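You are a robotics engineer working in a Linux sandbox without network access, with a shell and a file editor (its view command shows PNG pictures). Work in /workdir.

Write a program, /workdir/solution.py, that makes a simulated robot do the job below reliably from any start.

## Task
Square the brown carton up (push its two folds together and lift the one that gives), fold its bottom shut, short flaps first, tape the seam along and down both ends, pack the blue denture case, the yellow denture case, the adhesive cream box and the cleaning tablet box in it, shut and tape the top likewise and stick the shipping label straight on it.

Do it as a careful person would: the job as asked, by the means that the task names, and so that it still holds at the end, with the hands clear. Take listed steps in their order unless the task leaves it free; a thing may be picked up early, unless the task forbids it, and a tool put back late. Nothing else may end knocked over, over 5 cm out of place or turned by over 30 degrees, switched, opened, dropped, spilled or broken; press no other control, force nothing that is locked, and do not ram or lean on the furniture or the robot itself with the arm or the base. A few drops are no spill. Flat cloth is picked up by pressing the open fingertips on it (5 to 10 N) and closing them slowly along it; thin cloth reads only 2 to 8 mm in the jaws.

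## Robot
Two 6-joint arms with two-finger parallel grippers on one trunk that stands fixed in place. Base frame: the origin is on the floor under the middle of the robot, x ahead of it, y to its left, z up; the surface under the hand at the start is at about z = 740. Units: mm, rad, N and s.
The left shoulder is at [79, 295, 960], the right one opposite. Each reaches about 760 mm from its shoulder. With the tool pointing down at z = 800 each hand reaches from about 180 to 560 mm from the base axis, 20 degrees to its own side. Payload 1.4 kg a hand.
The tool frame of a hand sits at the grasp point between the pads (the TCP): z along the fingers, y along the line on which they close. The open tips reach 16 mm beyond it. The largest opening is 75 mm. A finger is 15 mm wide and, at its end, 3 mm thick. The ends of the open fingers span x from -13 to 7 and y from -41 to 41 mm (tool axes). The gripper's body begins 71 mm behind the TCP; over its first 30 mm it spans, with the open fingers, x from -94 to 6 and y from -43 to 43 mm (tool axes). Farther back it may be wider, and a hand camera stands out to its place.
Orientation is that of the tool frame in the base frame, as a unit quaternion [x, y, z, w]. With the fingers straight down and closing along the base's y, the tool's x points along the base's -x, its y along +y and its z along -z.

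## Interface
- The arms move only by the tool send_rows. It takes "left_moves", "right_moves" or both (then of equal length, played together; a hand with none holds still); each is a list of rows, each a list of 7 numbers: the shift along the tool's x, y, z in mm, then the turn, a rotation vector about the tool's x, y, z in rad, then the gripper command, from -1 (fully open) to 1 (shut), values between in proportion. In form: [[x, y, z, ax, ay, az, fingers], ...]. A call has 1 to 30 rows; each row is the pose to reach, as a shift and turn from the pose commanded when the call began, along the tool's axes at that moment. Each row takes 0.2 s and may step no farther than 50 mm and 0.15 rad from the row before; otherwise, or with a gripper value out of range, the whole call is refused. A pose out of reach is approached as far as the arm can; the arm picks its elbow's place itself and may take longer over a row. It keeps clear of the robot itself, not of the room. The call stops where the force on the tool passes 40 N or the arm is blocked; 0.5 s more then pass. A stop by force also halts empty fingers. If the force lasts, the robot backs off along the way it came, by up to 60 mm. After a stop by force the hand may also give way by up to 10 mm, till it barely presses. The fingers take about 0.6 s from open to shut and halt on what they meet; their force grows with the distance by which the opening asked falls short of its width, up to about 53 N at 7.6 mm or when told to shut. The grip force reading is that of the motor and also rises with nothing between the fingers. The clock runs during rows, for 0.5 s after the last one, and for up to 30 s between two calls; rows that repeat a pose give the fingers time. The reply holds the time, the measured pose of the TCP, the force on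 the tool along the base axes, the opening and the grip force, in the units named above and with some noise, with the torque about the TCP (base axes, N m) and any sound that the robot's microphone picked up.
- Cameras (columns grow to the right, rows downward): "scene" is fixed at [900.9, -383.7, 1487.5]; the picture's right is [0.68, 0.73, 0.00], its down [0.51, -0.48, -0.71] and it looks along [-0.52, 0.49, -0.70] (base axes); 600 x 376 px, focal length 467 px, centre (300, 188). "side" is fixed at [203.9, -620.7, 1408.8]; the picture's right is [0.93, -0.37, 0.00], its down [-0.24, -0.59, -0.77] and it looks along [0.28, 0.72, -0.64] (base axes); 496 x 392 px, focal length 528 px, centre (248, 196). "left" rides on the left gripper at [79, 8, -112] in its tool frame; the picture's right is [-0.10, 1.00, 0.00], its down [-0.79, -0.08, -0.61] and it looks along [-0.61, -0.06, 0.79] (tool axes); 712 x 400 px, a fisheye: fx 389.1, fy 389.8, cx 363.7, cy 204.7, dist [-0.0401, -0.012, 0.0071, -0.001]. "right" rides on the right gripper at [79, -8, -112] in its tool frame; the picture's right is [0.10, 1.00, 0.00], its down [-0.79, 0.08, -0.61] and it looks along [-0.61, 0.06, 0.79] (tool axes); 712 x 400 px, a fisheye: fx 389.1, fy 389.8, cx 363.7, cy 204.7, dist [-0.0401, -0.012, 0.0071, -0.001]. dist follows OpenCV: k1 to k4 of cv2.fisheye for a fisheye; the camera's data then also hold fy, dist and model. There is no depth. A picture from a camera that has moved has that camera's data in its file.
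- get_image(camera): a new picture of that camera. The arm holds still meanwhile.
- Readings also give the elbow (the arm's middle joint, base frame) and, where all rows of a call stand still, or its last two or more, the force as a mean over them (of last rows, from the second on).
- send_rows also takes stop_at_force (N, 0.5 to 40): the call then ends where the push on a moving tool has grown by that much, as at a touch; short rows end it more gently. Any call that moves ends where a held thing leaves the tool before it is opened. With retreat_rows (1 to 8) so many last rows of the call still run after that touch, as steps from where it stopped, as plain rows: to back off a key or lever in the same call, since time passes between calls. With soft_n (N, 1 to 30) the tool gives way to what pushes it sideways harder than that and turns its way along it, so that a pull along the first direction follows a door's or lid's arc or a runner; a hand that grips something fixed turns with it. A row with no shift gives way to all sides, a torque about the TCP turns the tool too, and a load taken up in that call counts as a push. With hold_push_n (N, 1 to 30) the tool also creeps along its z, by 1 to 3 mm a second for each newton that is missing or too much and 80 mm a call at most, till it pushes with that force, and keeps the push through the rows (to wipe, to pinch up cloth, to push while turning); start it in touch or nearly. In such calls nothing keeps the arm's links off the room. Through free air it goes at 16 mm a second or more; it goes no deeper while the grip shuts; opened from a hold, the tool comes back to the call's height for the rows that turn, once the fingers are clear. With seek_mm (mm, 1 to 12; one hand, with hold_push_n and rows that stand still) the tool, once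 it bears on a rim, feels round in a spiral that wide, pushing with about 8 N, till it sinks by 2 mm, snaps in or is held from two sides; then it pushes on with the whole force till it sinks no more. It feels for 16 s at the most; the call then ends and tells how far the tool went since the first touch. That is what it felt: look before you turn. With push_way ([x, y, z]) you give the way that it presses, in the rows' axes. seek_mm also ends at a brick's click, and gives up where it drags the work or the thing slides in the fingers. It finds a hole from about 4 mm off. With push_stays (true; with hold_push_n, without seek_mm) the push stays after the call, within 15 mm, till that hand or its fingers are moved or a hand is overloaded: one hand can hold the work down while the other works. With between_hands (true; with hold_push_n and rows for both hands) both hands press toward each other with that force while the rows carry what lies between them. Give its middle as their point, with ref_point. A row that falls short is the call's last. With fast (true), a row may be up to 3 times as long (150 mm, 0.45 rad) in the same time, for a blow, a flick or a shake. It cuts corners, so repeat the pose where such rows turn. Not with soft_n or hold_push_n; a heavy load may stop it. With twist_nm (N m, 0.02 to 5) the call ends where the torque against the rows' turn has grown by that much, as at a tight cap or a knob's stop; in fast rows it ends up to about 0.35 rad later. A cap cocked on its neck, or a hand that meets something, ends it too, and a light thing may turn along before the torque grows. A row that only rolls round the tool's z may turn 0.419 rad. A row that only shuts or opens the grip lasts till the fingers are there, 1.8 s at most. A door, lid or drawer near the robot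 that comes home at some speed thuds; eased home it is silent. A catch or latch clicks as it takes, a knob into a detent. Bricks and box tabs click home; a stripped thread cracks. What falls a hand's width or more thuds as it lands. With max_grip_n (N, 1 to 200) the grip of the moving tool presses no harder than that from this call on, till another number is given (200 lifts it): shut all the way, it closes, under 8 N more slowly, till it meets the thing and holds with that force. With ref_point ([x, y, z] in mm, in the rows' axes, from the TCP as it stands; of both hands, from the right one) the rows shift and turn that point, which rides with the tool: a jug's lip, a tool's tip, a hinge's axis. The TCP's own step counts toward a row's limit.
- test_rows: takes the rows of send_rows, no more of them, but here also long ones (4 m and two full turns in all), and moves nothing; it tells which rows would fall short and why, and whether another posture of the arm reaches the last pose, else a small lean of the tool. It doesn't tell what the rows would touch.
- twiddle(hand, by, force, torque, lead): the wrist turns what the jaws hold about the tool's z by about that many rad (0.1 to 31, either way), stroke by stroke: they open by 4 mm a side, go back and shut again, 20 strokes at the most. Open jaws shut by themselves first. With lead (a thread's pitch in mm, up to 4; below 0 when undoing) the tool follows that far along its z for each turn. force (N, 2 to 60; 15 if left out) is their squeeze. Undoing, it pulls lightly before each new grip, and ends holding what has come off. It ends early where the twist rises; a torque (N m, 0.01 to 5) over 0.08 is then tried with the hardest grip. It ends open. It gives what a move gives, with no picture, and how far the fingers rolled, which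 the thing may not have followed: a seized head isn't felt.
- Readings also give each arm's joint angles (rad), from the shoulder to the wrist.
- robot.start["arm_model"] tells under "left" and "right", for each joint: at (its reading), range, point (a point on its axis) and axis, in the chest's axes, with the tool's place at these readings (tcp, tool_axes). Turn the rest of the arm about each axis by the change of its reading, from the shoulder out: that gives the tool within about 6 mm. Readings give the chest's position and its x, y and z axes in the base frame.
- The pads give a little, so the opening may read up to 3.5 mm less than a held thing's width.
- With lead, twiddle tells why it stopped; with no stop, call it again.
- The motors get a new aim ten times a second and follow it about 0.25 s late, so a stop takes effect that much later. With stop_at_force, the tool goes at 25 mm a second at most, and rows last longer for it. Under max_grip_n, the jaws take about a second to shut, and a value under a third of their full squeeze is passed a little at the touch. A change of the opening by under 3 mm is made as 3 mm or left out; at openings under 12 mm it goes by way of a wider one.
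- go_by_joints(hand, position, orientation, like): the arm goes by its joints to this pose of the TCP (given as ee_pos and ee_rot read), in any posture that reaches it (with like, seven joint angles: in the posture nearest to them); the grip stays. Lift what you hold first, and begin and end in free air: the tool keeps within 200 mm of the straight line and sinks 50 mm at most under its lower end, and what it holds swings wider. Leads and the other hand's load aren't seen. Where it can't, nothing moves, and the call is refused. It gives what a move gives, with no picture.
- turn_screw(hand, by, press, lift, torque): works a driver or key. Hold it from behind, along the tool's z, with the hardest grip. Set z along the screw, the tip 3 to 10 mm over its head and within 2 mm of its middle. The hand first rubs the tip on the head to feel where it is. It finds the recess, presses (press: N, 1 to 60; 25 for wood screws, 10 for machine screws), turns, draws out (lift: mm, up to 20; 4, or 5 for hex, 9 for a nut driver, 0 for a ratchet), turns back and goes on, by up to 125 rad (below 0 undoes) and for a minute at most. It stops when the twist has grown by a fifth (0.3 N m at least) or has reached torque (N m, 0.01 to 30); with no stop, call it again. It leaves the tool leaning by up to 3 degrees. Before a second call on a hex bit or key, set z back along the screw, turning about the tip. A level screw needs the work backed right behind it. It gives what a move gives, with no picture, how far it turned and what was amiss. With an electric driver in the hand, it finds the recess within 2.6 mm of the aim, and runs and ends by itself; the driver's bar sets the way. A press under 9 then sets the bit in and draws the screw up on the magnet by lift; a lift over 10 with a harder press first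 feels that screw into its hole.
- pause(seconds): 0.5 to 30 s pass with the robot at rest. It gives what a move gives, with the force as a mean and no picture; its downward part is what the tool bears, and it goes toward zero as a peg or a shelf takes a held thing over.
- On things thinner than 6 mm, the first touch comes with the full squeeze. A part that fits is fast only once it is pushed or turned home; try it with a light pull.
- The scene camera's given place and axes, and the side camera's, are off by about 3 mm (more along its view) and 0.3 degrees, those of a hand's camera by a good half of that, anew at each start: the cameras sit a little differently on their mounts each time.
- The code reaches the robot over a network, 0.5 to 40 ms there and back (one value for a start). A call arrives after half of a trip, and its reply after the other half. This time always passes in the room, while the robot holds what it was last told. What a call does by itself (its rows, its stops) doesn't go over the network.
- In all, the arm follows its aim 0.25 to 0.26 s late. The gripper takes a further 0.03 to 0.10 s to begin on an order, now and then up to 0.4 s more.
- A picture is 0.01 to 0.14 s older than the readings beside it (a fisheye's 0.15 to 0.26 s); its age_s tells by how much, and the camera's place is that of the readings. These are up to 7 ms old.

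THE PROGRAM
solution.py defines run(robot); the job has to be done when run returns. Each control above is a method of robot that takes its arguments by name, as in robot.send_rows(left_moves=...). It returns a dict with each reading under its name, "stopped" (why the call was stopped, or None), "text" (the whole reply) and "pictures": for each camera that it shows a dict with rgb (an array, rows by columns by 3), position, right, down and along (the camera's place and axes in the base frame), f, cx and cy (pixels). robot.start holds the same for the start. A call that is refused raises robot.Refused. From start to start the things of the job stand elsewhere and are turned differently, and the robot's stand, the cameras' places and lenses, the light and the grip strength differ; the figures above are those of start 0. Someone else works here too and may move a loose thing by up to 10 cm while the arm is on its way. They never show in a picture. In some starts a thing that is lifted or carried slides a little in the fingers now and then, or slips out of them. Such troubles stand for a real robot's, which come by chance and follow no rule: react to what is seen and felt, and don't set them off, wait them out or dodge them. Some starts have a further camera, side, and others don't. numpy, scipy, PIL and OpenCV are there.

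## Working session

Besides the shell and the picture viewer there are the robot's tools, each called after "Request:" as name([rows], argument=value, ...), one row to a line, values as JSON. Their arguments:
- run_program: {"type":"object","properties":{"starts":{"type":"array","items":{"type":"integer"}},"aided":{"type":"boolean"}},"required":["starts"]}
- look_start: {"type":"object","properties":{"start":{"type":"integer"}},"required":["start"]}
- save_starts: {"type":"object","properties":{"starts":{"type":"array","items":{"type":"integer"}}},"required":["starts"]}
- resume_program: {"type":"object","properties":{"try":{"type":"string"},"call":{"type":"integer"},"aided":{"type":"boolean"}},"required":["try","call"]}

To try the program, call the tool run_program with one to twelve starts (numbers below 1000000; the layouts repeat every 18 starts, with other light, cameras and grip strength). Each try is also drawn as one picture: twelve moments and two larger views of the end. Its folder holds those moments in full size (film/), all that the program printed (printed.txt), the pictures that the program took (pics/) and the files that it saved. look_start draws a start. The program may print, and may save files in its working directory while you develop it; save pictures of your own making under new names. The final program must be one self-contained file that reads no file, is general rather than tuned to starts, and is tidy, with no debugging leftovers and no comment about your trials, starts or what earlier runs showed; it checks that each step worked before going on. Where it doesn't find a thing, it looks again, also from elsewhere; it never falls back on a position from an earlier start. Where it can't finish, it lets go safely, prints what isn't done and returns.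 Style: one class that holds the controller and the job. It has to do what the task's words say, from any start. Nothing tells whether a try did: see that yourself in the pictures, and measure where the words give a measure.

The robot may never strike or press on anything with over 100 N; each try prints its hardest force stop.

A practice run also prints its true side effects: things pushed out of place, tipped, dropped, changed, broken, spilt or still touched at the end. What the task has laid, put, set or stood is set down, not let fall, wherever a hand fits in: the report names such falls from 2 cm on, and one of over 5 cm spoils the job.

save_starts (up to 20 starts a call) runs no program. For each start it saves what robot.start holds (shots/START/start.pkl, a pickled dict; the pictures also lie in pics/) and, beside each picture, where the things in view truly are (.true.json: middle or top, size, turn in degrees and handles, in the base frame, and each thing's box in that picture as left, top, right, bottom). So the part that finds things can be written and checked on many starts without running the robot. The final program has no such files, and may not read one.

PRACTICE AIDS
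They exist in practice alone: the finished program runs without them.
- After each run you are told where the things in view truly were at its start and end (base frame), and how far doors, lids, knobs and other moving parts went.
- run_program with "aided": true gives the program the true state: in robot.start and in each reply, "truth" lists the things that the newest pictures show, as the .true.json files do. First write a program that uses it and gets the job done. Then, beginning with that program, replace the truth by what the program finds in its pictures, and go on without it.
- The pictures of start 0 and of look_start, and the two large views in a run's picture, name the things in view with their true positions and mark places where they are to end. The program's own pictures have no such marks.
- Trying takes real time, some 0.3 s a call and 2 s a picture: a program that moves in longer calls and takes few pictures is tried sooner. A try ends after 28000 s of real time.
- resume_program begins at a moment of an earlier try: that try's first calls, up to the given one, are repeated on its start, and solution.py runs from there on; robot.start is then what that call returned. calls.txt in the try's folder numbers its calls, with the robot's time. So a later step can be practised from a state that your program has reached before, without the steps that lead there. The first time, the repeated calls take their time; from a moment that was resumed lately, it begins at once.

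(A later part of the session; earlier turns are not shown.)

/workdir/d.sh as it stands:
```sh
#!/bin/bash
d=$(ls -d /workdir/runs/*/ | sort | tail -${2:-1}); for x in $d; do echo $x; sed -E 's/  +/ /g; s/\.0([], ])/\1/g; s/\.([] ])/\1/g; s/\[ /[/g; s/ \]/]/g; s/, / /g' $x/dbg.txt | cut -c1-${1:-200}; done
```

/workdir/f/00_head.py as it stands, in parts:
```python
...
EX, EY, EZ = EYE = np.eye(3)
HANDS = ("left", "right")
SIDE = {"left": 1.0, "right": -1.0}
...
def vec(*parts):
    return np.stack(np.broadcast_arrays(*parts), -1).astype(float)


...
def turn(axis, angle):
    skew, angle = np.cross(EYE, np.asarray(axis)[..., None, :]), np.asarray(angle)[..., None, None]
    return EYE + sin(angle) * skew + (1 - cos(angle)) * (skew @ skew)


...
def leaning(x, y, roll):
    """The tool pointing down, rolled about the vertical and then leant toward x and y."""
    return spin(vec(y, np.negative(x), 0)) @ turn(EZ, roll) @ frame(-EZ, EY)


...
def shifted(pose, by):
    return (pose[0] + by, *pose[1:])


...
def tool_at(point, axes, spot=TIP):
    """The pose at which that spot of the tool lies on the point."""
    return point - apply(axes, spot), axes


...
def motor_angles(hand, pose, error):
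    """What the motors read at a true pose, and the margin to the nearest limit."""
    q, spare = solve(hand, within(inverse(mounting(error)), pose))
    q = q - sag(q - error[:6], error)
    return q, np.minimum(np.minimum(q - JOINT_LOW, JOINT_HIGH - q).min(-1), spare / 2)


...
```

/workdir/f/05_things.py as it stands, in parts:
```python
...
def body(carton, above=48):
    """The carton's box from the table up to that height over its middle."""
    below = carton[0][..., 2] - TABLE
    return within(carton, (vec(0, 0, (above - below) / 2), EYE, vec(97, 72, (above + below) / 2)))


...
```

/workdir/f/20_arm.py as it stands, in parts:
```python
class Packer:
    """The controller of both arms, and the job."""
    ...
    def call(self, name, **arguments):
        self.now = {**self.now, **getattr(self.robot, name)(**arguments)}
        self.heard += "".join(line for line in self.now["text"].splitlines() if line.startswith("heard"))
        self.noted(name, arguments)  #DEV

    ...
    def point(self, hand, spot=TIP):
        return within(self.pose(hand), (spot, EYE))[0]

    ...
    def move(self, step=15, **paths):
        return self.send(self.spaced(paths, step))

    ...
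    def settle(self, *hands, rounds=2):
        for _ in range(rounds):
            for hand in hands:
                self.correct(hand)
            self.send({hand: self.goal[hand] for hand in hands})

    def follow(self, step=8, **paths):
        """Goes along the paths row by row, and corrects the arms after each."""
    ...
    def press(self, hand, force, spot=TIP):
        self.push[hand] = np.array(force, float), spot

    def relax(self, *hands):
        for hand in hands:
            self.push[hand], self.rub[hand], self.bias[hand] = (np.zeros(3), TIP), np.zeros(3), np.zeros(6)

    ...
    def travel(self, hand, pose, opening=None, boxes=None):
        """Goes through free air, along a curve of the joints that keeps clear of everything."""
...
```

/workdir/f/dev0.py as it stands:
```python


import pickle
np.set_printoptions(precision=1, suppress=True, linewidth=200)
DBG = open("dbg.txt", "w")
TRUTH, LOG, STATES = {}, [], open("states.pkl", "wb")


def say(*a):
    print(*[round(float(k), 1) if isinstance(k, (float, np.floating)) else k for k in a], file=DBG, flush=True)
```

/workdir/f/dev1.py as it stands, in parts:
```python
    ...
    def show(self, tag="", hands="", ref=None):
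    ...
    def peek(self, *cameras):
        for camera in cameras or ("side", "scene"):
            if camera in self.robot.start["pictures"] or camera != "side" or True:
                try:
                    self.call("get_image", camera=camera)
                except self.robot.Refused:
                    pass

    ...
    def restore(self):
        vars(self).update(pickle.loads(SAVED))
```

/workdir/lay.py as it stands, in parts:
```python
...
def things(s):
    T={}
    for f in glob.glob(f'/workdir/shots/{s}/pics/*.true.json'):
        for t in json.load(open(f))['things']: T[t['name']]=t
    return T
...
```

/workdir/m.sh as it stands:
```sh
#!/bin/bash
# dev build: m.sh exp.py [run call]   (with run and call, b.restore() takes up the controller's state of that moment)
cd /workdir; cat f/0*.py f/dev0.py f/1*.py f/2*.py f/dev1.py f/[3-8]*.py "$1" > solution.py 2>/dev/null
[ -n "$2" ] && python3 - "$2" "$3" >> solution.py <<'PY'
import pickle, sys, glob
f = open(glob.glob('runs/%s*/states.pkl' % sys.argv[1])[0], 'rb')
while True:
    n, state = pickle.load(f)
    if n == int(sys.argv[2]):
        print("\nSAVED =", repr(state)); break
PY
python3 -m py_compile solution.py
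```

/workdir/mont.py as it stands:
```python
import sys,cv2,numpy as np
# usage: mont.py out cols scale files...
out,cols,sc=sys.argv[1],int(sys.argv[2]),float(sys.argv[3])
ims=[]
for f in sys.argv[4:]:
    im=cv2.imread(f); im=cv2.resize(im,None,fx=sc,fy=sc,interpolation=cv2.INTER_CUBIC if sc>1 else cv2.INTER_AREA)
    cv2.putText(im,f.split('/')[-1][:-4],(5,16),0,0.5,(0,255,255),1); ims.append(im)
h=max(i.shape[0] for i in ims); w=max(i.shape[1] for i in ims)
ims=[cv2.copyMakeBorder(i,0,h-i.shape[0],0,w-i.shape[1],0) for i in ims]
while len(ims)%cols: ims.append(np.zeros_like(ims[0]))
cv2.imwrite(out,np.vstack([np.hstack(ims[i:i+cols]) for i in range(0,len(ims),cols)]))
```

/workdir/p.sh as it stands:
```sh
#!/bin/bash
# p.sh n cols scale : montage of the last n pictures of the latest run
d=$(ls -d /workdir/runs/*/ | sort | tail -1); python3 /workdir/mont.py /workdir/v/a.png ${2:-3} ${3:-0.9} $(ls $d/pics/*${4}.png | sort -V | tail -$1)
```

```bash
cd /workdir; ./d.sh 260 | sed -E 's/ [a-zA-Z]bf=90//g';  ./p.sh 6 3 0.95
```

```text
/workdir/runs/056_start5/
{'name': 'red tape gun' 'centre': [427 358 769] 'size': [307 125 58] 'yaw': -51 'tilt': 0 'foot_top_z': [740 798] 'handles': [[355 420 769]]}
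tumble [4.8 39.4 133 -0 41.1 117.1 0.9] 21.6
393 near btf=8 lw=87 [384 29 901] -148 t90 |l [1.5 78.5 -11.4] e [1.5 3.5 -3.4] 1.3 F [-0.5 -0.5 0.1] |r [1.5 -78.5 -10] e [1.5 -3.5 -2] 0.9 F [-0.2 0.8 -0.2]
394 turn 0 btf=8 lw=87 [384 29 901] -148 t90 |l [1.7 77.2 -11] e [1.7 2.2 -3] 1 F [-1 -6.4 -0.1] |r [1.3 -76.8 -9.9] e [1.3 -1.8 -1.9] 0.7 F [-0.9 6.9 0]
395 turn 0 btf=8 lw=87 [383 30 901] -148 t90 |l [-0.3 79 5.1] e [-0.3 4 -1.9] 0.8 F [1.1 -9.4 -1.3] |r [1.7 -75.6 8.1] e [1.7 -0.6 1.1] 0.6 F [-2.4 6.4 0.5]
398 turn 1 btf=8 lw=87 [384 30 901] -153 t91 |l [-1.7 77.9 -9.6] e [-1.7 2.9 -1.6] 0.8 F [3.5 -11.9 -2.3] |r [-0.6 -76.5 -9] e [-0.6 -1.5 -1] 0.4 F [0.4 7.9 -0.5]
401 turn 2 btf=8 lw=87 [387 33 901] -156 t90 |l [0.8 77.6 -7.2] e [0.8 2.6 0.8] 0.7 F [-0.3 -7.3 0.8] |r [-0.9 -77.3 -6.8] e [-0.9 -2.3 1.2] 1.1 F [-0.9 7.4 -0.3]
404 turn 3 btf=8 lw=87 [396 34 904] -165 t93 |l [0.7 75.3 -0.9] e [0.7 0.3 7.1] 1.6 F [0.1 -7.5 -0.3] |r [-1.8 -79 -13.5] e [-1.8 -4 -5.5] 1.4 F [-0.3 7.6 0.4]
407 turn 4 btf=8 lw=87 [395 40 901] -166 t90 |l [0.6 78 -6.3] e [0.6 3 1.7] 1.5 F [-0.4 -7.5 0.1] |r [-3.2 -76.9 -4.1] e [-3.2 -1.9 3.9] 2 F [-0.3 6.8 -0.2]
410 turn 5 btf=6 lw=87 [397 45 901] -167 t90 |l [-1.6 79.9 -9.1] e [-1.6 4.9 -1.1] 2.1 F [0.5 -8.7 0.3] |r [-24 -73.3 3.5] e [-24 1.7 11.5] 3.5 F [10.5 9.1 -2]
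413 turn 6 btf=8 lw=87 [401 51 901] -173 t90 |l [-20.7 82.4 -4.2] e [-5.7 7.4 3.8] 1.5 F [2.9 -10 -1.1] |r [-50.8 -71.3 -4.5] e [-35.8 3.7 3.5] 5.2 F [21.1 11.7 -0.4]
414 turn 6 btf=8 lw=87 [401 51 901] -174 t90 |l [-9.4 82.2 0.7] e [-9.4 7.2 8.7] 2 F [5 -10.6 -2.3] |r [-49.9 -70.4 -5.9] e [-49.9 4.6 2.1] 7.3 F [23.9 13.5 -0.4]
tumble [3.7 27.2 133.1 -0.6 48.4 116.3 -0.6] 10.2
423 near btf=7 lw=87 [400 45 901] -176 t90 |l [1.1 76 -7.9] e [1.1 1 0.1] 1 F [0.9 -1.9 0.9] |r [3.2 -79.6 -6.3] e [3.2 -4.6 1.7] 0.6 F [-0.6 -0.5 -0.7]
424 turn 0 btf=7 lw=87 [400 45 901] -176 t90 |l [0.3 74.9 -8] e [0.3 -0.1 -0] 0.7 F [0.4 -7.7 0.3] |r [2.2 -78.5 -6.4] e [2.2 -3.5 1.6] 0.6 F [-0.6 5.2 -1.5]
425 turn 0 btf=7 lw=87 [400 45 901] -176 t90 |l [-15.5 74.7 -7.4] e [-0.5 -0.3 0.6] 1 F [-0.4 -7 -0.3] |r [-12.7 -79.3 -7.9] e [2.3 -4.3 0.1] 0.6 F [-0.5 7 -0.3]
428 turn 1 btf=7 lbf=89 lw=87 rbf=89 [400 46 901] -176 t90 |l [0.4 76.2 -6.9] e [0.4 1.2 1.1] 1.5 F [-0.1 -8.4 -0] |r [0.9 -78.1 -6.8] e [0.9 -3.1 1.2] 0.5 F [-0.2 7.2 -0.6]
431 turn 2 btf=7 lbf=89 lw=87 rbf=89 [400 47 901] -176 t90 |l [1.5 77.2 -8.4] e [1.5 2.2 -0.4] 1.4 F [0.2 -9.5 0.5] |r [1.1 -77 -6.7] e [1.1 -2 1.3] 0.9 F [-0 7.8 -0.4]
434 turn 3 btf=7 lbf=89 lw=87 rbf=89 [401 47 901] -176 t90 |l [0.3 76.7 -8.9] e [0.3 1.7 -0.9] 1.2 F [0.2 -9.5 0.6] |r [-0.2 -77.2 -7.6] e [-0.2 -2.2 0.4] 1 F [0.2 6.9 -1.4]
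437 turn 4 btf=7 lbf=89 lw=87 rbf=89 [401 46 901] -177 t90 |l [-0.8 76.7 -8.2] e [-0.8 1.7 -0.2] 1.8 F [0.1 -8.8 0.2] |r [-0.6 -77.3 -8.1] e [-0.6 -2.3 -0.1] 1.1 F [0.3 7.3 -0.8]
440 turn 5 btf=7 lbf=89 lw=87 rbf=89 [401 47 901] -177 t90 |l [0.9 77 -8.6] e [0.9 2 -0.6] 2.3 F [0.1 -8.1 -0.1] |r [1.5 -77.5 -7.6] e [1.5 -2.5 0.4] 1 F [-0.3 6.9 -1.1]
443 turn 6 btf=7 lbf=89 lw=87 rbf=89 [401 46 901] -177 t90 |l [0.5 76.6 -22.9] e [0.5 1.6 0.1] 3 F [0.3 -7.7 -0.4] |r [0.5 -76.9 -22.5] e [0.5 -1.9 0.5] 1.1 F [0.1 6.7 -0.5]
444 turn 6 btf=7 lw=87 rbf=89 [401 46 901] -178 t90 |l [-1.6 76.5 -6.5] e [-1.6 1.5 1.5] 3.2 F [0.6 -7.8 -0.1] |r [-2 -76.4 -9.7] e [-2 -1.4 -1.7] 1.2 F [0.3 6.6 -0.6]
447 end btf=7 lw=87 rbf=89 [401 46 901] -178 t90
```

View /workdir/v/a.png

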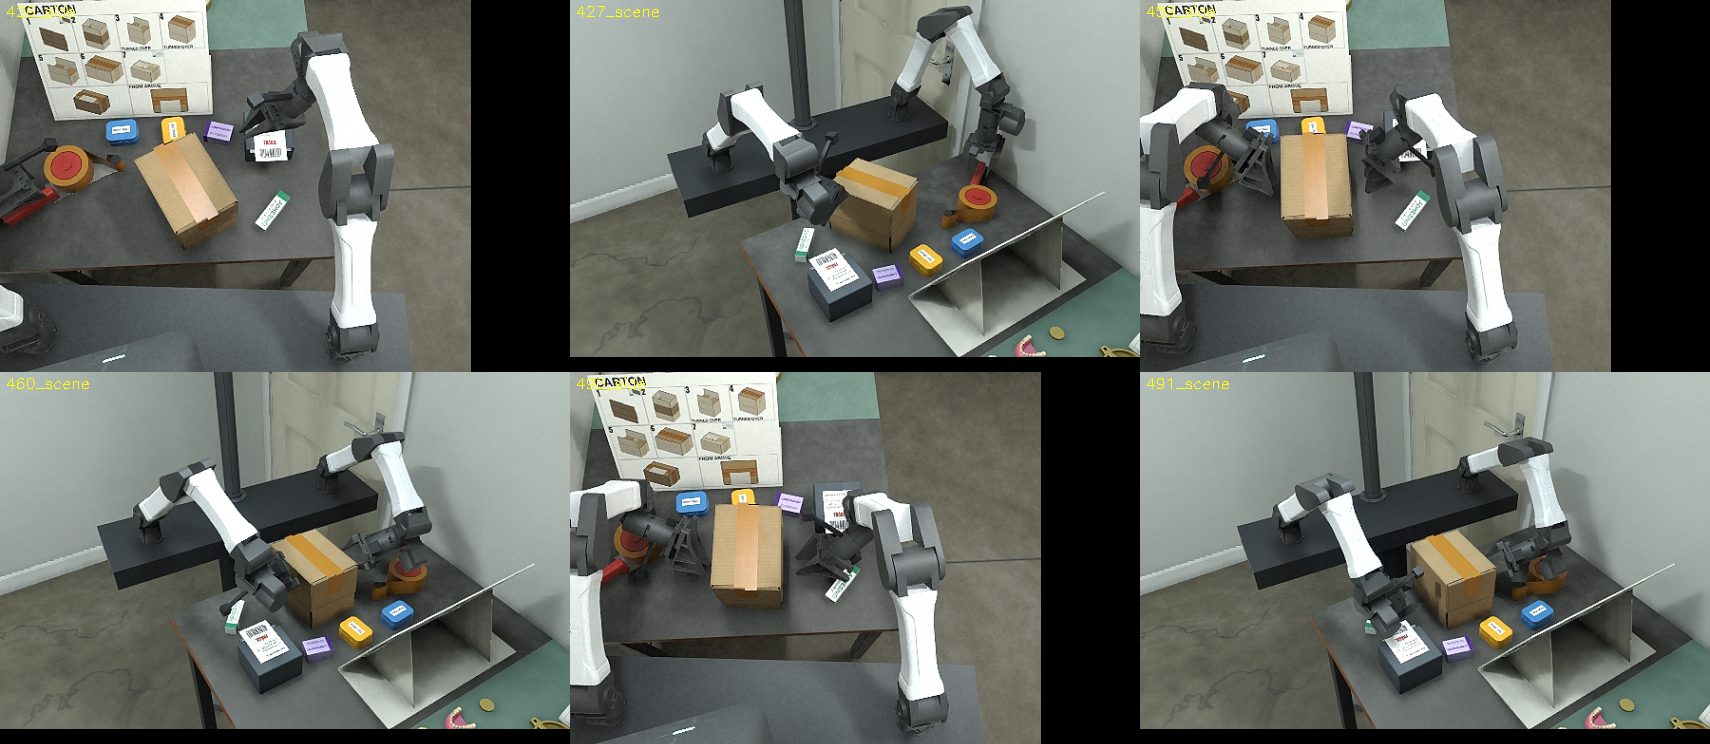

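```bash
cd /workdir; cat > x4.py <<'E'


def run(robot):
    b = Packer(robot); b.restore()
    carton = vec(400, 45, 859), turn(EZ, 4)
    Y = carton[1][:, 1]
    base = dict(b.goal)
    for f in (7, 10, 14, 19, 25):
        for h in HANDS: b.press(h, -f * SIDE[h] * Y)
        b.settle(*HANDS); b.show("press %d" % f, "lr", carton)
        b.follow(10, **{h: shifted(base[h], 18 * EZ) for h in HANDS}); b.show("up", "lr", carton); say(b.rub)
        b.call("pause", seconds=5); b.peek("side"); b.show("5 s")
        b.follow(10, **base)
    b.peek("left", "right")
E
./m.sh x4.py 056 423
```

```text
(no output)
```

Request:
resume_program(try="056_start5", call=423, aided=true)

```text
start 5: the program ran to its end; ended at 577 s after 42 calls; force stops 0; side effects: pk carton is still touched; pk carton back is still touched; picture: runs/057_start5/film.png
truly, at the start (base frame, mm): blue denture case middle [568.0, 219.0, 758.0], turned -82.0 degrees; brown carton inside top [348.0, 178.0, 813.0], turned -86.0 degrees; yellow denture case middle [569.0, 84.0, 758.0], turned 11.0 degrees; adhesive cream box middle [366.0, -171.0, 752.0], turned 144.0 degrees; cleaning tablet box middle [573.0, -31.0, 757.0], turned -102.0 degrees; shipping label middle [530.0, -160.0, 815.0], turned -86.0 degrees; brown carton left bottom flap middle [308.0, 200.0, 748.0], turned to 0.0 degrees (shut 90.0, open 0.0); brown carton left wall middle [388.0, 206.0, 748.0], turned to 2.0 degrees (shut 90.0, open 0.0); brown carton front bottom flap middle [306.0, 175.0, 742.0], turned to 0.0 degrees (shut 90.0, open 0.0); brown carton left top flap middle [468.0, 211.0, 748.0], turned to 0.0 degrees (shut 90.0, open 0.0); brown carton front top flap middle [474.0, 187.0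, 742.0], turned to 0.0 degrees (shut 90.0, open 0.0); brown carton back bottom flap middle [316.0, 35.0, 751.0], turned to 0.0 degrees (shut 90.0, open 0.0); brown carton back wall middle [400.0, 41.0, 751.0], turned to 178.0 degrees (shut 90.0, open 0.0); red tape gun middle [418.0, 395.0, 769.0], turned 9.0 degrees; brown carton right bottom flap middle [322.0, 10.0, 744.0], turned to -0.0 degrees (shut 90.0, open 0.0); brown carton right wall middle [402.0, 16.0, 744.0], turned to 2.0 degrees (shut 90.0, open 0.0)
truly, at the end (base frame, mm): brown carton middle [394.0, 116.0, 860.0], turned -175.0 degrees; blue denture case middle [568.0, 218.0, 758.0], turned -82.0 degrees; brown carton inside top [400.0, 44.0, 902.0], turned -175.0 degrees; yellow denture case middle [569.0, 84.0, 758.0], turned 11.0 degrees; adhesive cream box middle [366.0, -171.0, 752.0], turned 144.0 degrees; cleaning tablet box middle [573.0, -31.0, 757.0], turned -102.0 degrees; shipping label middle [530.0, -160.0, 815.0], turned -86.0 degrees; brown carton back wall middle [399.0, -27.0, 858.0], turned to 92.8 degrees (shut 90.0, open 0.0); brown carton front top flap middle [394.0, 117.0, 777.0], turned to 1.2 degrees (shut 90.0, open 0.0); brown carton back top flap middle [399.0, -21.0, 775.0], turned to 7.4 degrees (shut 90.0, open 0.0); brown carton back bottom flap middle [397.0, 8.0, 907.0], turned to 90.2 degrees (shut 90.0, open 0.0); brown carton front bottom flap middle [397.0, 80.0, 908.0], turned to 90.1 degrees (shut 90.0, open 0.0); brown carton right bottom flap middle [336.0, 38.0, 904.0], turned to 89.8 degrees (shut 90.0, open 0.0); brown carton right wall middle [300.0, 37.0, 859.0], turned to 87.3 degrees (shut 90.0, open 0.0); brown carton left bottom flap middle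 [458.0, 50.0, 904.0], turned to 89.8 degrees (shut 90.0, open 0.0); brown carton right top flap middle [300.0, 38.0, 780.0], turned to 0.0 degrees (shut 90.0, open 0.0)
truly, parts that move: brown carton left bottom flap turns from 90 (shut) to 0 (open) degrees: 0 at the start, 0 to 90 on the way, 89.8 at the end; brown carton left wall turns from 90 (shut) to 0 (open) degrees: 2 at the start, 2 to 87.3 on the way, 87.3 at the end; brown carton front bottom flap turns from 90 (shut) to 0 (open) degrees: 0 at the start, 0 to 90.3 on the way, 90.1 at the end; brown carton left top flap turns from 90 (shut) to 0 (open) degrees: 0 at the start, 0 to 0 on the way, 0 at the end; brown carton front top flap turns from 90 (shut) to 0 (open) degrees: 0 at the start, 0 to 1.2 on the way, 1.2 at the end; brown carton back bottom flap turns from 90 (shut) to 0 (open) degrees: 0 at the start, 0 to 90.3 on the way, 90.2 at the end; brown carton back wall turns from 90 (shut) to 0 (open) degrees: 178 at the start, 92.7 to 178 on the way, 92.8 at the end; brown carton right bottom flap turns from 90 (shut) to 0 (open) degrees: -0 at the start, -0 to 90 on the way, 89.8 at the end
```

```bash
cd /workdir; ./d.sh 260 | sed -E 's/ [a-zA-Z]bf=90//g';  ./p.sh 3 3 0.95
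```

```text
/workdir/runs/057_start5/
425 press 7 btf=7 lw=87 [399 45 901] -175 t91 |l [-8.6 76 -22.9] e [-0 0 -0.9] 0.6 F [0.2 -7.7 0.1] |r [-4.4 -77.7 -23.5] e [2 -3.7 -1.5] 0.5 F [-1.9 5.7 1.1]
427 up btf=7 lbf=89 lw=87 rbf=89 [400 45 901] -175 t91 |l [-8.5 76 -4.3] e [0 0 -0.3] 0.7 F [0 -7.7 -0.1] |r [-5.8 -77.3 -4.2] e [0.6 -3.3 -0.2] 0.6 F [-1.7 6.2 0.7]
{'left': array([-0.3 -0  0.2]) 'right': array([-1.2 -0.1 1])}
429 5 s btf=7 lbf=89 lw=87 rbf=89 [400 45 901] -175 t91
433 press 10 btf=7 lbf=89 lw=87 rbf=89 [400 45 901] -176 t90 |l [-8.4 75.3 -23] e [0.2 -0.6 -1] 0.6 F [-0.7 -10.4 0.4] |r [-6.7 -77.5 -22.4] e [-0.3 -3.5 -0.4] 0.5 F [-1.7 8.8 0.5]
435 up btf=7 lbf=89 lw=87 rbf=89 [400 45 901] -176 t90 |l [-8.7 75.7 -2.8] e [-0.1 -0.3 1.2] 0.7 F [-0.1 -11 0.4] |r [-5 -77.3 -3.3] e [1.4 -3.3 0.7] 0.8 F [-1.2 9.6 0.6]
{'left': array([-0.9 -0.1 0.5]) 'right': array([-1.2 -0.1 1])}
437 5 s btf=7 lbf=89 lw=87 rbf=89 [400 45 901] -176 t90
441 press 14 btf=7 lbf=89 lw=87 rbf=89 [400 44 901] -175 t91 |l [-9 74.4 -22.6] e [-0.4 -1.5 -0.6] 0.4 F [-1.1 -13.1 0.6] |r [-5.3 -76.9 -21.3] e [1.1 -2.8 0.7] 0.5 F [-1.6 12.5 0.7]
443 up btf=7 lbf=89 lw=87 rbf=89 [400 45 902] -175 t91 |l [-9.5 74.8 -2.1] e [-1 -1.2 1.9] 0.4 F [0.4 -14.6 0] |r [-5.3 -76.7 -3.3] e [1.2 -2.7 0.7] 0.7 F [-1.6 13 0.8]
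{'left': array([0. 0. -0]) 'right': array([-1.3 -0.1 0.9])}
445 5 s btf=7 lbf=89 lw=87 rbf=89 [400 45 902] -175 t91
449 press 19 btf=7 lbf=89 lw=87 rbf=89 [400 44 901] -175 t91 |l [-8.8 73.9 -22.1] e [-0.2 -2.1 -0.1] 0.3 F [-0.5 -17.6 -0.1] |r [-6.6 -76.2 -22.5] e [-0.2 -2.2 -0.5] 0.5 F [-2.5 16.4 1.3]
451 up btf=7 lbf=89 lw=87 rbf=89 [400 45 901] -175 t91 |l [-9.7 74.5 -5.2] e [-1.1 -1.5 -1.2] 0.7 F [0 -17.9 0.6] |r [-6.4 -75.8 -4.5] e [-0 -1.8 -0.5] 0.8 F [-2.3 16.8 0.5]
{'left': array([0.5 0  -0.2]) 'right': array([-1.1 -0.1 0.8])}
453 5 s btf=7 lbf=89 lw=87 rbf=89 [400 45 901] -175 t91
457 press 25 btf=7 lbf=89 lw=87 rbf=89 [401 45 901] -176 t90 |l [-9.3 73.9 -24.3] e [-0.7 -2.1 -2.3] 0.7 F [-1.4 -22.7 1.4] |r [-5.6 -74.7 -22] e [0.8 -0.7 0] 0.6 F [-3.7 20.5 2]
459 up btf=7 lbf=89 lw=87 rbf=89 [400 45 902] -175 t91 |l [-8.6 73.7 -2.2] e [0 -2.3 1.8] 0.6 F [-1.4 -22.6 1.5] |r [-4.5 -74.7 -1.8] e [1.9 -0.7 2.2] 1.2 F [-3.2 21.7 1.3]
{'left': array([0.1 0  -0.2]) 'right': array([-1.5 -0.1 1])}
461 5 s btf=7 lbf=89 lw=87 rbf=89 [400 45 902] -175 t91
```

View /workdir/v/a.png

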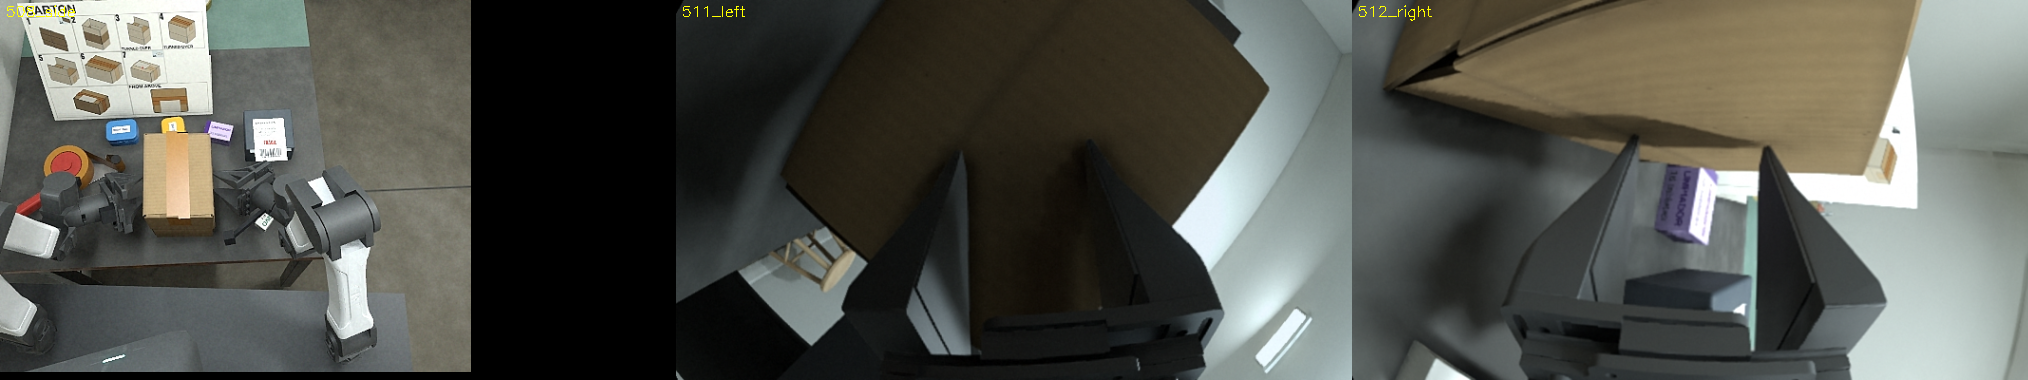

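```bash
cd /workdir; cat > x4.py <<'E'


def run(robot):
    b = Packer(robot); b.restore()
    carton = vec(400, 45, 859), turn(EZ, 2)
    b.things["carton"] = body(carton)
    b.travel("left", (vec(330, 300, 1000), leaning(10, 0, 0)))
    b.travel("right", tool_at(vec(400, 10, 960), leaning(0, 0, 0)), 0)
    for op, x, y in ((0, 0, 0), (50, 0, 0), (0, 8, 0), (0, -8, 0), (0, 20, 0), (0, -20, 0), (0, 0, 10), (0, 0, 25), (50, 20, 0)):
        R = leaning(x, y, 0)
        b.opening["right"] = op
        at = lambda dx, z: tool_at(vec(400 + dx, 15, 908 + z), R)
        b.move(right=at(0, 20)); b.settle("right", rounds=1); b.move(5, right=at(0, 0))
        b.press("right", -6 * EZ); b.settle("right", rounds=1); b.peek("side"); p0 = vec(*TRUTH["back wall"]["centre"])
        b.follow(right=at(-20, 0)); b.settle("right", rounds=1); b.peek("side"); p1 = vec(*TRUTH["back wall"]["centre"]); r1 = b.rub["right"]
        b.follow(right=at(0, 0)); b.settle("right", rounds=1)
        say(op, x, y, "moved", p1 - p0, r1, b.rub["right"], b.point("right")[2])
        b.relax("right"); b.move(right=at(0, 20))
E
./m.sh x4.py 056 445
```

```text
(no output)
```

Request:
resume_program(try="056_start5", call=445, aided=true)

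```text
start 5: the program ran to its end; ended at 660 s after 137 calls; force stops 0; side effects: none; picture: runs/058_start5/film.png
truly, at the start (base frame, mm): blue denture case middle [568.0, 219.0, 758.0], turned -82.0 degrees; brown carton inside top [348.0, 178.0, 813.0], turned -86.0 degrees; yellow denture case middle [569.0, 84.0, 758.0], turned 11.0 degrees; adhesive cream box middle [366.0, -171.0, 752.0], turned 144.0 degrees; cleaning tablet box middle [573.0, -31.0, 757.0], turned -102.0 degrees; shipping label middle [530.0, -160.0, 815.0], turned -86.0 degrees; brown carton left bottom flap middle [308.0, 200.0, 748.0], turned to 0.0 degrees (shut 90.0, open 0.0); brown carton left wall middle [388.0, 206.0, 748.0], turned to 2.0 degrees (shut 90.0, open 0.0); brown carton front bottom flap middle [306.0, 175.0, 742.0], turned to 0.0 degrees (shut 90.0, open 0.0); brown carton left top flap middle [468.0, 211.0, 748.0], turned to 0.0 degrees (shut 90.0, open 0.0); brown carton front top flap middle [474.0, 187.0, 742.0], turned to 0.0 degrees (shut 90.0, open 0.0); brown carton back bottom flap middle [316.0, 35.0, 751.0], turned to 0.0 degrees (shut 90.0, open 0.0); brown carton back wall middle [400.0, 41.0, 751.0], turned to 178.0 degrees (shut 90.0, open 0.0); red tape gun middle [418.0, 395.0, 769.0], turned 9.0 degrees; brown carton right bottom flap middle [322.0, 10.0, 744.0], turned to -0.0 degrees (shut 90.0, open 0.0); brown carton right wall middle [402.0, 16.0, 744.0], turned to 2.0 degrees (shut 90.0, open 0.0)
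truly, at the end (base frame, mm): brown carton middle [356.0, 123.0, 859.0], turned -176.0 degrees; blue denture case middle [568.0, 218.0, 758.0], turned -82.0 degrees; brown carton inside top [362.0, 51.0, 901.0], turned -176.0 degrees; yellow denture case middle [569.0, 84.0, 758.0], turned 11.0 degrees; adhesive cream box middle [366.0, -171.0, 752.0], turned 144.0 degrees; cleaning tablet box middle [573.0, -31.0, 757.0], turned -102.0 degrees; shipping label middle [530.0, -160.0, 815.0], turned -86.0 degrees; brown carton back bottom flap middle [358.0, 15.0, 906.0], turned to 90.3 degrees (shut 90.0, open 0.0); brown carton left bottom flap middle [420.0, 57.0, 903.0], turned to 90.0 degrees (shut 90.0, open 0.0); brown carton front bottom flap middle [359.0, 87.0, 907.0], turned to 90.1 degrees (shut 90.0, open 0.0); brown carton back wall middle [361.0, -21.0, 858.0], turned to 92.7 degrees (shut 90.0, open 0.0); brown carton right bottom flap middle [298.0, 45.0, 903.0], turned to 90.0 degrees (shut 90.0, open 0.0); brown carton left wall middle [455.0, 59.0, 859.0], turned to 87.3 degrees (shut 90.0, open 0.0); brown carton right wall middle [262.0, 44.0, 859.0], turned to 87.3 degrees (shut 90.0, open 0.0); brown carton back top flap middle [361.0, -15.0, 775.0], turned to 9.0 degrees (shut 90.0, open 0.0); brown carton left top flap middle [455.0, 59.0, 779.0], turned to 0.0 degrees (shut 90.0, open 0.0)
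truly, parts that move: brown carton left bottom flap turns from 90 (shut) to 0 (open) degrees: 0 at the start, 0 to 90 on the way, 90 at the end; brown carton left wall turns from 90 (shut) to 0 (open) degrees: 2 at the start, 2 to 87.3 on the way, 87.3 at the end; brown carton front bottom flap turns from 90 (shut) to 0 (open) degrees: 0 at the start, 0 to 90.2 on the way, 90.1 at the end; brown carton left top flap turns from 90 (shut) to 0 (open) degrees: 0 at the start, 0 to 0 on the way, 0 at the end; brown carton front top flap turns from 90 (shut) to 0 (open) degrees: 0 at the start, 0 to 5.9 on the way, 4.7 at the end; brown carton back bottom flap turns from 90 (shut) to 0 (open) degrees: 0 at the start, 0 to 90.3 on the way, 90.3 at the end; brown carton back wall turns from 90 (shut) to 0 (open) degrees: 178 at the start, 92.7 to 178 on the way, 92.7 at the end; brown carton right bottom flap turns from 90 (shut) to 0 (open) degrees: -0 at the start, -0 to 90 on the way, 90 at the end
```

```bash
cd /workdir; ./d.sh 260
```

```text
/workdir/runs/058_start5/
travel right -17 [10 37 64 32 12 -0 -0]
0 0 0 moved [-54 -33 0] [-5.7 -3.8 0] [-8.1 -8.8 0] 907.6
50 0 0 moved [-50 -24 0] [-6.4 -3.9 0] [-8.3 -8.7 0] 910.4
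0 8 0 moved [-10 0 0] [-2.7 0.3 0] [2.7 0.6 0] 907.3
0 -8 0 moved [0 6 1] [-9.3 -7.6 0] [-8.5 -8.5 0] 909.9
0 20 0 moved [-14 3 0] [-3.1 0.9 0] [3.3 0 0] 909.1
0 -20 0 moved [-1 4 1] [-8.9 -8.1 0] [-8.8 -8.2 0] 909.0
0 0 10 moved [-13 1 0] [-2.9 0 0] [1.7 0.1 0] 906.4
0 0 25 moved [-16 0 0] [-2.4 0.8 0] [2.2 1.1 0] 906.9
50 20 0 moved [-15 -1 0] [-3.4 0.6 0] [1.4 0.2 0] 908.4
```

```bash
cd /workdir; cat > x4.py <<'E'


def run(robot):
    b = Packer(robot); b.restore()
    carton = vec(400, 45, 859), turn(EZ, 4)
    Y = carton[1][:, 1]
    base = dict(b.goal)
    def trial(tag, *shifts):
        for h in HANDS: b.press(h, -9 * SIDE[h] * Y)
        b.settle(*HANDS); b.show(tag, "lr", carton)
        for s in shifts:
            b.follow(10, **{h: shifted(base[h], vec(*s)) for h in HANDS}); b.show("   %s" % (s,)); say("       ", b.rub)
        b.relax(*HANDS); b.move(**{h: shifted(base[h], 15 * SIDE[h] * Y) for h in HANDS})
    trial("open", (-20, 0, 0), (0, 0, 0), (0, 0, 5), (0, 0, 10), (0, 0, 20), (0, 0, 0))
    for h in HANDS: b.opening[h] = 0
    b.move(5, **base)
    trial("shut", (-20, 0, 0), (0, 0, 0), (0, 0, 5), (0, 0, 10), (0, 0, 20), (0, 0, 0))
    base = {h: shifted(base[h], 45 * EZ) for h in HANDS}
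    b.move(5, **base)
    trial("high", (0, 0, 5), (0, 0, 10), (0, 0, 20), (0, 0, 0))
E
./m.sh x4.py 056 423
```

```text
(no output)
```

Request:
resume_program(try="056_start5", call=423, aided=true)

```text
start 5: the program ran to its end; ended at 562 s after 44 calls; force stops 0; side effects: none; picture: runs/059_start5/film.png
truly, at the start (base frame, mm): blue denture case middle [568.0, 219.0, 758.0], turned -82.0 degrees; brown carton inside top [348.0, 178.0, 813.0], turned -86.0 degrees; yellow denture case middle [569.0, 84.0, 758.0], turned 11.0 degrees; adhesive cream box middle [366.0, -171.0, 752.0], turned 144.0 degrees; cleaning tablet box middle [573.0, -31.0, 757.0], turned -102.0 degrees; shipping label middle [530.0, -160.0, 815.0], turned -86.0 degrees; brown carton left bottom flap middle [308.0, 200.0, 748.0], turned to 0.0 degrees (shut 90.0, open 0.0); brown carton left wall middle [388.0, 206.0, 748.0], turned to 2.0 degrees (shut 90.0, open 0.0); brown carton front bottom flap middle [306.0, 175.0, 742.0], turned to 0.0 degrees (shut 90.0, open 0.0); brown carton left top flap middle [468.0, 211.0, 748.0], turned to 0.0 degrees (shut 90.0, open 0.0); brown carton front top flap middle [474.0, 187.0, 742.0], turned to 0.0 degrees (shut 90.0, open 0.0); brown carton back bottom flap middle [316.0, 35.0, 751.0], turned to 0.0 degrees (shut 90.0, open 0.0); brown carton back wall middle [400.0, 41.0, 751.0], turned to 178.0 degrees (shut 90.0, open 0.0); red tape gun middle [418.0, 395.0, 769.0], turned 9.0 degrees; brown carton right bottom flap middle [322.0, 10.0, 744.0], turned to -0.0 degrees (shut 90.0, open 0.0); brown carton right wall middle [402.0, 16.0, 744.0], turned to 2.0 degrees (shut 90.0, open 0.0)
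truly, at the end (base frame, mm): brown carton middle [408.0, 120.0, 859.0], turned -176.0 degrees; blue denture case middle [568.0, 218.0, 758.0], turned -82.0 degrees; brown carton inside top [413.0, 49.0, 901.0], turned -176.0 degrees; yellow denture case middle [569.0, 84.0, 758.0], turned 11.0 degrees; adhesive cream box middle [366.0, -171.0, 752.0], turned 144.0 degrees; cleaning tablet box middle [573.0, -31.0, 757.0], turned -102.0 degrees; shipping label middle [530.0, -160.0, 815.0], turned -86.0 degrees; brown carton back wall middle [413.0, -23.0, 859.0], turned to 92.7 degrees (shut 90.0, open 0.0); brown carton back bottom flap middle [410.0, 12.0, 907.0], turned to 90.2 degrees (shut 90.0, open 0.0); brown carton front bottom flap middle [411.0, 85.0, 907.0], turned to 90.1 degrees (shut 90.0, open 0.0); brown carton right bottom flap middle [349.0, 42.0, 903.0], turned to 89.9 degrees (shut 90.0, open 0.0); brown carton back top flap middle [412.0, -18.0, 775.0], turned to 7.5 degrees (shut 90.0, open 0.0); brown carton front top flap middle [408.0, 120.0, 775.0], turned to 0.8 degrees (shut 90.0, open 0.0); brown carton right wall middle [314.0, 41.0, 859.0], turned to 87.3 degrees (shut 90.0, open 0.0); brown carton left bottom flap middle [471.0, 55.0, 903.0], turned to 89.9 degrees (shut 90.0, open 0.0); brown carton left wall middle [507.0, 56.0, 859.0], turned to 87.3 degrees (shut 90.0, open 0.0)
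truly, parts that move: brown carton left bottom flap turns from 90 (shut) to 0 (open) degrees: 0 at the start, 0 to 90 on the way, 89.9 at the end; brown carton left wall turns from 90 (shut) to 0 (open) degrees: 2 at the start, 2 to 87.3 on the way, 87.3 at the end; brown carton front bottom flap turns from 90 (shut) to 0 (open) degrees: 0 at the start, 0 to 90.2 on the way, 90.1 at the end; brown carton left top flap turns from 90 (shut) to 0 (open) degrees: 0 at the start, 0 to 0 on the way, 0 at the end; brown carton front top flap turns from 90 (shut) to 0 (open) degrees: 0 at the start, 0 to 1.2 on the way, 0.8 at the end; brown carton back bottom flap turns from 90 (shut) to 0 (open) degrees: 0 at the start, 0 to 90.3 on the way, 90.2 at the end; brown carton back wall turns from 90 (shut) to 0 (open) degrees: 178 at the start, 92.7 to 178 on the way, 92.7 at the end; brown carton right bottom flap turns from 90 (shut) to 0 (open) degrees: -0 at the start, -0 to 90 on the way, 89.9 at the end
```

```bash
cd /workdir; ./d.sh 260 | sed -E 's/ [a-zA-Z]bf=(90|89)//g; s/array//g'
```

```text
/workdir/runs/059_start5/
425 open btf=7 [400 45 901] -176 t90 |l [-8.4 75.8 -22.6] e [0.2 -0.1 -0.6] 0.8 F [-0.7 -8.6 0.6] |r [-4.5 -77.2 -23.3] e [2 -3.2 -1.3] 0.6 F [-2.2 7.1 1]
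428 (-20 0 0) btf=7 [400 47 901] -176 t90
 {'left': ([-0.7 -0.1 0.6]) 'right': ([-0.6 -0  2])}
431 (0 0 0) btf=7 [429 47 908] -176 t90
 {'left': ([-0.7 -0  0.4]) 'right': ([-0.6 -0  1.9])}
432 (0 0 5) btf=7 [432 48 910] -176 t90
 {'left': ([-0.7 -0  0.4]) 'right': ([-1  -0.1 1.7])}
433 (0 0 10) btf=7 [435 48 913] -176 t90
 {'left': ([-0.7 -0  0.3]) 'right': ([-1  -0.1 1.4])}
435 (0 0 20) btf=7 [439 48 917] -176 t90
 {'left': ([-0.7 -0.1 0.1]) 'right': ([-1.2 -0.1 1.3])}
438 (0 0 0) btf=7 [421 47 906] -176 t90
 {'left': ([-0.6 -0  0.1]) 'right': ([-0.4 -0  0.9])}
442 shut btf=7 [414 48 901] -176 t90 |l [-8.4 77.9 -24.2] e [0.2 1.9 -2.2] 0.6 F [-1.1 -8.4 0.9] |r [-5.4 -75 -23.4] e [1 -1 -1.4] 0.5 F [-2.4 6.9 1]
445 (-20 0 0) btf=7 [413 48 902] -177 t91
 {'left': ([-0.5 -0  -0.2]) 'right': ([-0.3 -0  1.7])}
448 (0 0 0) btf=7 [413 50 901] -173 t90
 {'left': ([0.3 0  0.4]) 'right': ([-1.4 -0.1 1.3])}
449 (0 0 5) btf=7 [413 49 901] -173 t90
 {'left': ([0.4 0  0.6]) 'right': ([-2.1 -0.1 1.1])}
450 (0 0 10) btf=7 [413 48 901] -174 t90
 {'left': ([0.3 0  0.4]) 'right': ([-2.2 -0.2 0.9])}
452 (0 0 20) btf=7 [414 49 901] -176 t90
 {'left': ([-0.3 -0  0.4]) 'right': ([-1.6 -0.1 1])}
455 (0 0 0) btf=7 [414 49 901] -176 t90
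 {'left': ([-0.9 -0.1 0.7]) 'right': ([-0.6 -0  0.4])}
459 high btf=7 lw=87 [414 49 901] -176 t90 |l [-7.4 78.3 22.8] e [1.2 2.3 -0.2] 0.7 F [-1.2 -8.7 0.9] |r [-6.6 -74.9 21.8] e [-0.2 -0.9 -1.2] 0.3 F [-0.8 7.9 0.7]
460 (0 0 5) btf=7 lw=87 [414 49 901] -176 t90
 {'left': ([-0.8 -0.1 0.7]) 'right': ([-0.2 -0  0.5])}
461 (0 0 10) btf=7 lw=87 [414 49 901] -176 t90
 {'left': ([-1  -0.1 0.9]) 'right': ([-0.3 -0  0.5])}
463 (0 0 20) btf=7 lw=87 [414 49 901] -176 t90
 {'left': ([-1.1 -0.1 0.9]) 'right': ([-0.5 -0  0.6])}
466 (0 0 0) btf=7 lw=87 [413 49 901] -176 t90
 {'left': ([-1.5 -0.1 1]) 'right': ([-1.1 -0.1 0.7])}
```

```bash
cd /workdir; cat > x4.py <<'E'


def run(robot):
    b = Packer(robot); b.restore()
    carton = vec(400, 45, 859), turn(EZ, 2)
    b.things["carton"] = body(carton)
    b.travel("left", (vec(330, 300, 1000), leaning(10, 0, 0)))
    for op, t, u in ((0, 45, 0), (0, 30, 0), (0, 12, 0), (0, -12, 0), (0, -28, 0), (0, 0, 40)):
        b.peek("side"); c = vec(*TRUTH["back bottom flap"]["centre"]) + (0, 5, 0)
        Rs = turn(EZ, np.arange(0, 360, 5.)) @ leaning(0, 0, 0) @ turn(EY, -t) @ turn(EX, u)
        m = motor_angles("right", tool_at(vec(*c[:2], 930), Rs), b.error["right"])[1]; R = Rs[m.argmax()]
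        at = lambda dx, dy, z: tool_at(vec(c[0] + dx, c[1] + dy, 909 + z), R)
        b.travel("right", at(0, 0, 25), op); b.settle("right", rounds=1); b.move(5, right=at(0, 0, 0))
        b.press("right", -6 * EZ); b.settle("right", rounds=1)
        for d in ((-20, 0), (0, 0), (0, 20), (0, 0)):
            p0 = vec(*TRUTH["back bottom flap"]["centre"])
            b.follow(right=at(*d, 0)); b.settle("right", rounds=1)
            say(op, t, u, "xz %.1f" % R[2, 0], m.max(), d, "moved", vec(*TRUTH["back bottom flap"]["centre"]) - p0, b.rub["right"], b.point("right")[2])
        b.relax("right"); b.move(right=at(0, 0, 30))
E
./m.sh x4.py 056 445
```

```text
(no output)
```

Request:
resume_program(try="056_start5", call=445, aided=true)

```text
start 5: the program ran to its end; ended at 671 s after 134 calls; force stops 0; side effects: none; picture: runs/060_start5/film.png
truly, at the start (base frame, mm): blue denture case middle [568.0, 219.0, 758.0], turned -82.0 degrees; brown carton inside top [348.0, 178.0, 813.0], turned -86.0 degrees; yellow denture case middle [569.0, 84.0, 758.0], turned 11.0 degrees; adhesive cream box middle [366.0, -171.0, 752.0], turned 144.0 degrees; cleaning tablet box middle [573.0, -31.0, 757.0], turned -102.0 degrees; shipping label middle [530.0, -160.0, 815.0], turned -86.0 degrees; brown carton left bottom flap middle [308.0, 200.0, 748.0], turned to 0.0 degrees (shut 90.0, open 0.0); brown carton left wall middle [388.0, 206.0, 748.0], turned to 2.0 degrees (shut 90.0, open 0.0); brown carton front bottom flap middle [306.0, 175.0, 742.0], turned to 0.0 degrees (shut 90.0, open 0.0); brown carton left top flap middle [468.0, 211.0, 748.0], turned to 0.0 degrees (shut 90.0, open 0.0); brown carton front top flap middle [474.0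, 187.0, 742.0], turned to 0.0 degrees (shut 90.0, open 0.0); brown carton back bottom flap middle [316.0, 35.0, 751.0], turned to 0.0 degrees (shut 90.0, open 0.0); brown carton back wall middle [400.0, 41.0, 751.0], turned to 178.0 degrees (shut 90.0, open 0.0); red tape gun middle [418.0, 395.0, 769.0], turned 9.0 degrees; brown carton right bottom flap middle [322.0, 10.0, 744.0], turned to -0.0 degrees (shut 90.0, open 0.0); brown carton right wall middle [402.0, 16.0, 744.0], turned to 2.0 degrees (shut 90.0, open 0.0)
truly, at the end (base frame, mm): brown carton middle [426.0, 156.0, 859.0], turned -179.0 degrees; blue denture case middle [568.0, 218.0, 758.0], turned -82.0 degrees; brown carton inside top [427.0, 84.0, 901.0], turned -179.0 degrees; yellow denture case middle [572.0, 85.0, 758.0], turned 9.0 degrees; adhesive cream box middle [366.0, -171.0, 752.0], turned 144.0 degrees; cleaning tablet box middle [573.0, -31.0, 757.0], turned -102.0 degrees; shipping label middle [530.0, -160.0, 815.0], turned -86.0 degrees; brown carton back bottom flap middle [421.0, 48.0, 907.0], turned to 90.2 degrees (shut 90.0, open 0.0); brown carton right bottom flap middle [362.0, 82.0, 903.0], turned to 89.9 degrees (shut 90.0, open 0.0); brown carton back wall middle [421.0, 12.0, 858.0], turned to 92.7 degrees (shut 90.0, open 0.0); brown carton front bottom flap middle [426.0, 120.0, 907.0], turned to 90.0 degrees (shut 90.0, open 0.0); brown carton left bottom flap middle [485.0, 86.0, 903.0], turned to 89.9 degrees (shut 90.0, open 0.0); brown carton right wall middle [327.0, 83.0, 859.0], turned to 87.3 degrees (shut 90.0, open 0.0); brown carton left wall middle [520.0, 85.0, 859.0], turned to 87.3 degrees (shut 90.0, open 0.0); brown carton back top flap middle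 [421.0, 18.0, 775.0], turned to 8.3 degrees (shut 90.0, open 0.0); brown carton right top flap middle [327.0, 84.0, 779.0], turned to 0.0 degrees (shut 90.0, open 0.0)
truly, parts that move: brown carton left bottom flap turns from 90 (shut) to 0 (open) degrees: 0 at the start, 0 to 89.9 on the way, 89.9 at the end; brown carton left wall turns from 90 (shut) to 0 (open) degrees: 2 at the start, 2 to 87.3 on the way, 87.3 at the end; brown carton front bottom flap turns from 90 (shut) to 0 (open) degrees: 0 at the start, 0 to 90.2 on the way, 90 at the end; brown carton left top flap turns from 90 (shut) to 0 (open) degrees: 0 at the start, 0 to 0 on the way, 0 at the end; brown carton front top flap turns from 90 (shut) to 0 (open) degrees: 0 at the start, -0.2 to 3.3 on the way, 0.6 at the end; brown carton back bottom flap turns from 90 (shut) to 0 (open) degrees: 0 at the start, 0 to 90.2 on the way, 90.2 at the end; brown carton back wall turns from 90 (shut) to 0 (open) degrees: 178 at the start, 92.7 to 178 on the way, 92.7 at the end; brown carton right bottom flap turns from 90 (shut) to 0 (open) degrees: -0 at the start, -0 to 89.9 on the way, 89.9 at the end
```

```bash
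cd /workdir; ./d.sh 260
```

```text
/workdir/runs/060_start5/
0 45 0 xz -0.7 67.1 (-20 0) moved [0 0 0] [-1.3 -0.4 0] 911.8
0 45 0 xz -0.7 67.1 (0 0) moved [15 2 0] [1.6 -0.3 0] 911.1
0 45 0 xz -0.7 67.1 (0 20) moved [7 5 0] [0.3 1.2 0] 911.4
0 45 0 xz -0.7 67.1 (0 0) moved [0 0 0] [-0.7 -0.4 0] 911.4
0 30 0 xz -0.5 46.2 (-20 0) moved [-16 -1 -1] [-3.4 -0 0] 909.8
0 30 0 xz -0.5 46.2 (0 0) moved [5 0 0] [1.5 -0.2 0] 909.3
0 30 0 xz -0.5 46.2 (0 20) moved [16 18 1] [2 2.9 0] 910.2
0 30 0 xz -0.5 46.2 (0 0) moved [0 -15 -2] [-0.3 -0.5 0] 909.4
0 12 0 xz -0.2 4.8 (-20 0) moved [-16 0 0] [-3.2 0.3 0] 908.7
0 12 0 xz -0.2 4.8 (0 0) moved [9 1 -1] [2.9 0.5 0] 907.9
0 12 0 xz -0.2 4.8 (0 20) moved [15 17 1] [1.1 2.2 0] 908.7
0 12 0 xz -0.2 4.8 (0 0) moved [-6 -18 -2] [-1.9 -1.1 0] 907.0
0 -12 0 xz 0.2 12.9 (-20 0) moved [-17 1 0] [-2.4 0.5 0] 908.7
0 -12 0 xz 0.2 12.9 (0 0) moved [19 0 0] [2.8 0.7 0] 908.1
0 -12 0 xz 0.2 12.9 (0 20) moved [6 17 1] [0 3 0] 908.7
0 -12 0 xz 0.2 12.9 (0 0) moved [-5 -15 -1] [-1.6 -0.9 0] 907.4
0 -28 0 xz 0.5 19.8 (-20 0) moved [-16 -2 -1] [-3.2 -0.2 0] 909.5
0 -28 0 xz 0.5 19.8 (0 0) moved [19 2 1] [3.3 0.8 0] 909.7
0 -28 0 xz 0.5 19.8 (0 20) moved [3 18 0] [0.4 2.5 0] 910.1
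0 -28 0 xz 0.5 19.8 (0 0) moved [-3 -17 -2] [-1.1 -1.3 0] 908.4
0 0 40 xz 0 60.8 (-20 0) moved [-14 -2 0] [-2.1 0.5 0] 907.8
0 0 40 xz 0 60.8 (0 0) moved [16 2 1] [3.3 0.6 0] 907.6
0 0 40 xz 0 60.8 (0 20) moved [3 19 0] [1 3.1 0] 908.0
0 0 40 xz 0 60.8 (0 0) moved [-1 -18 -1] [-0.2 -1.1 0] 907.2
```

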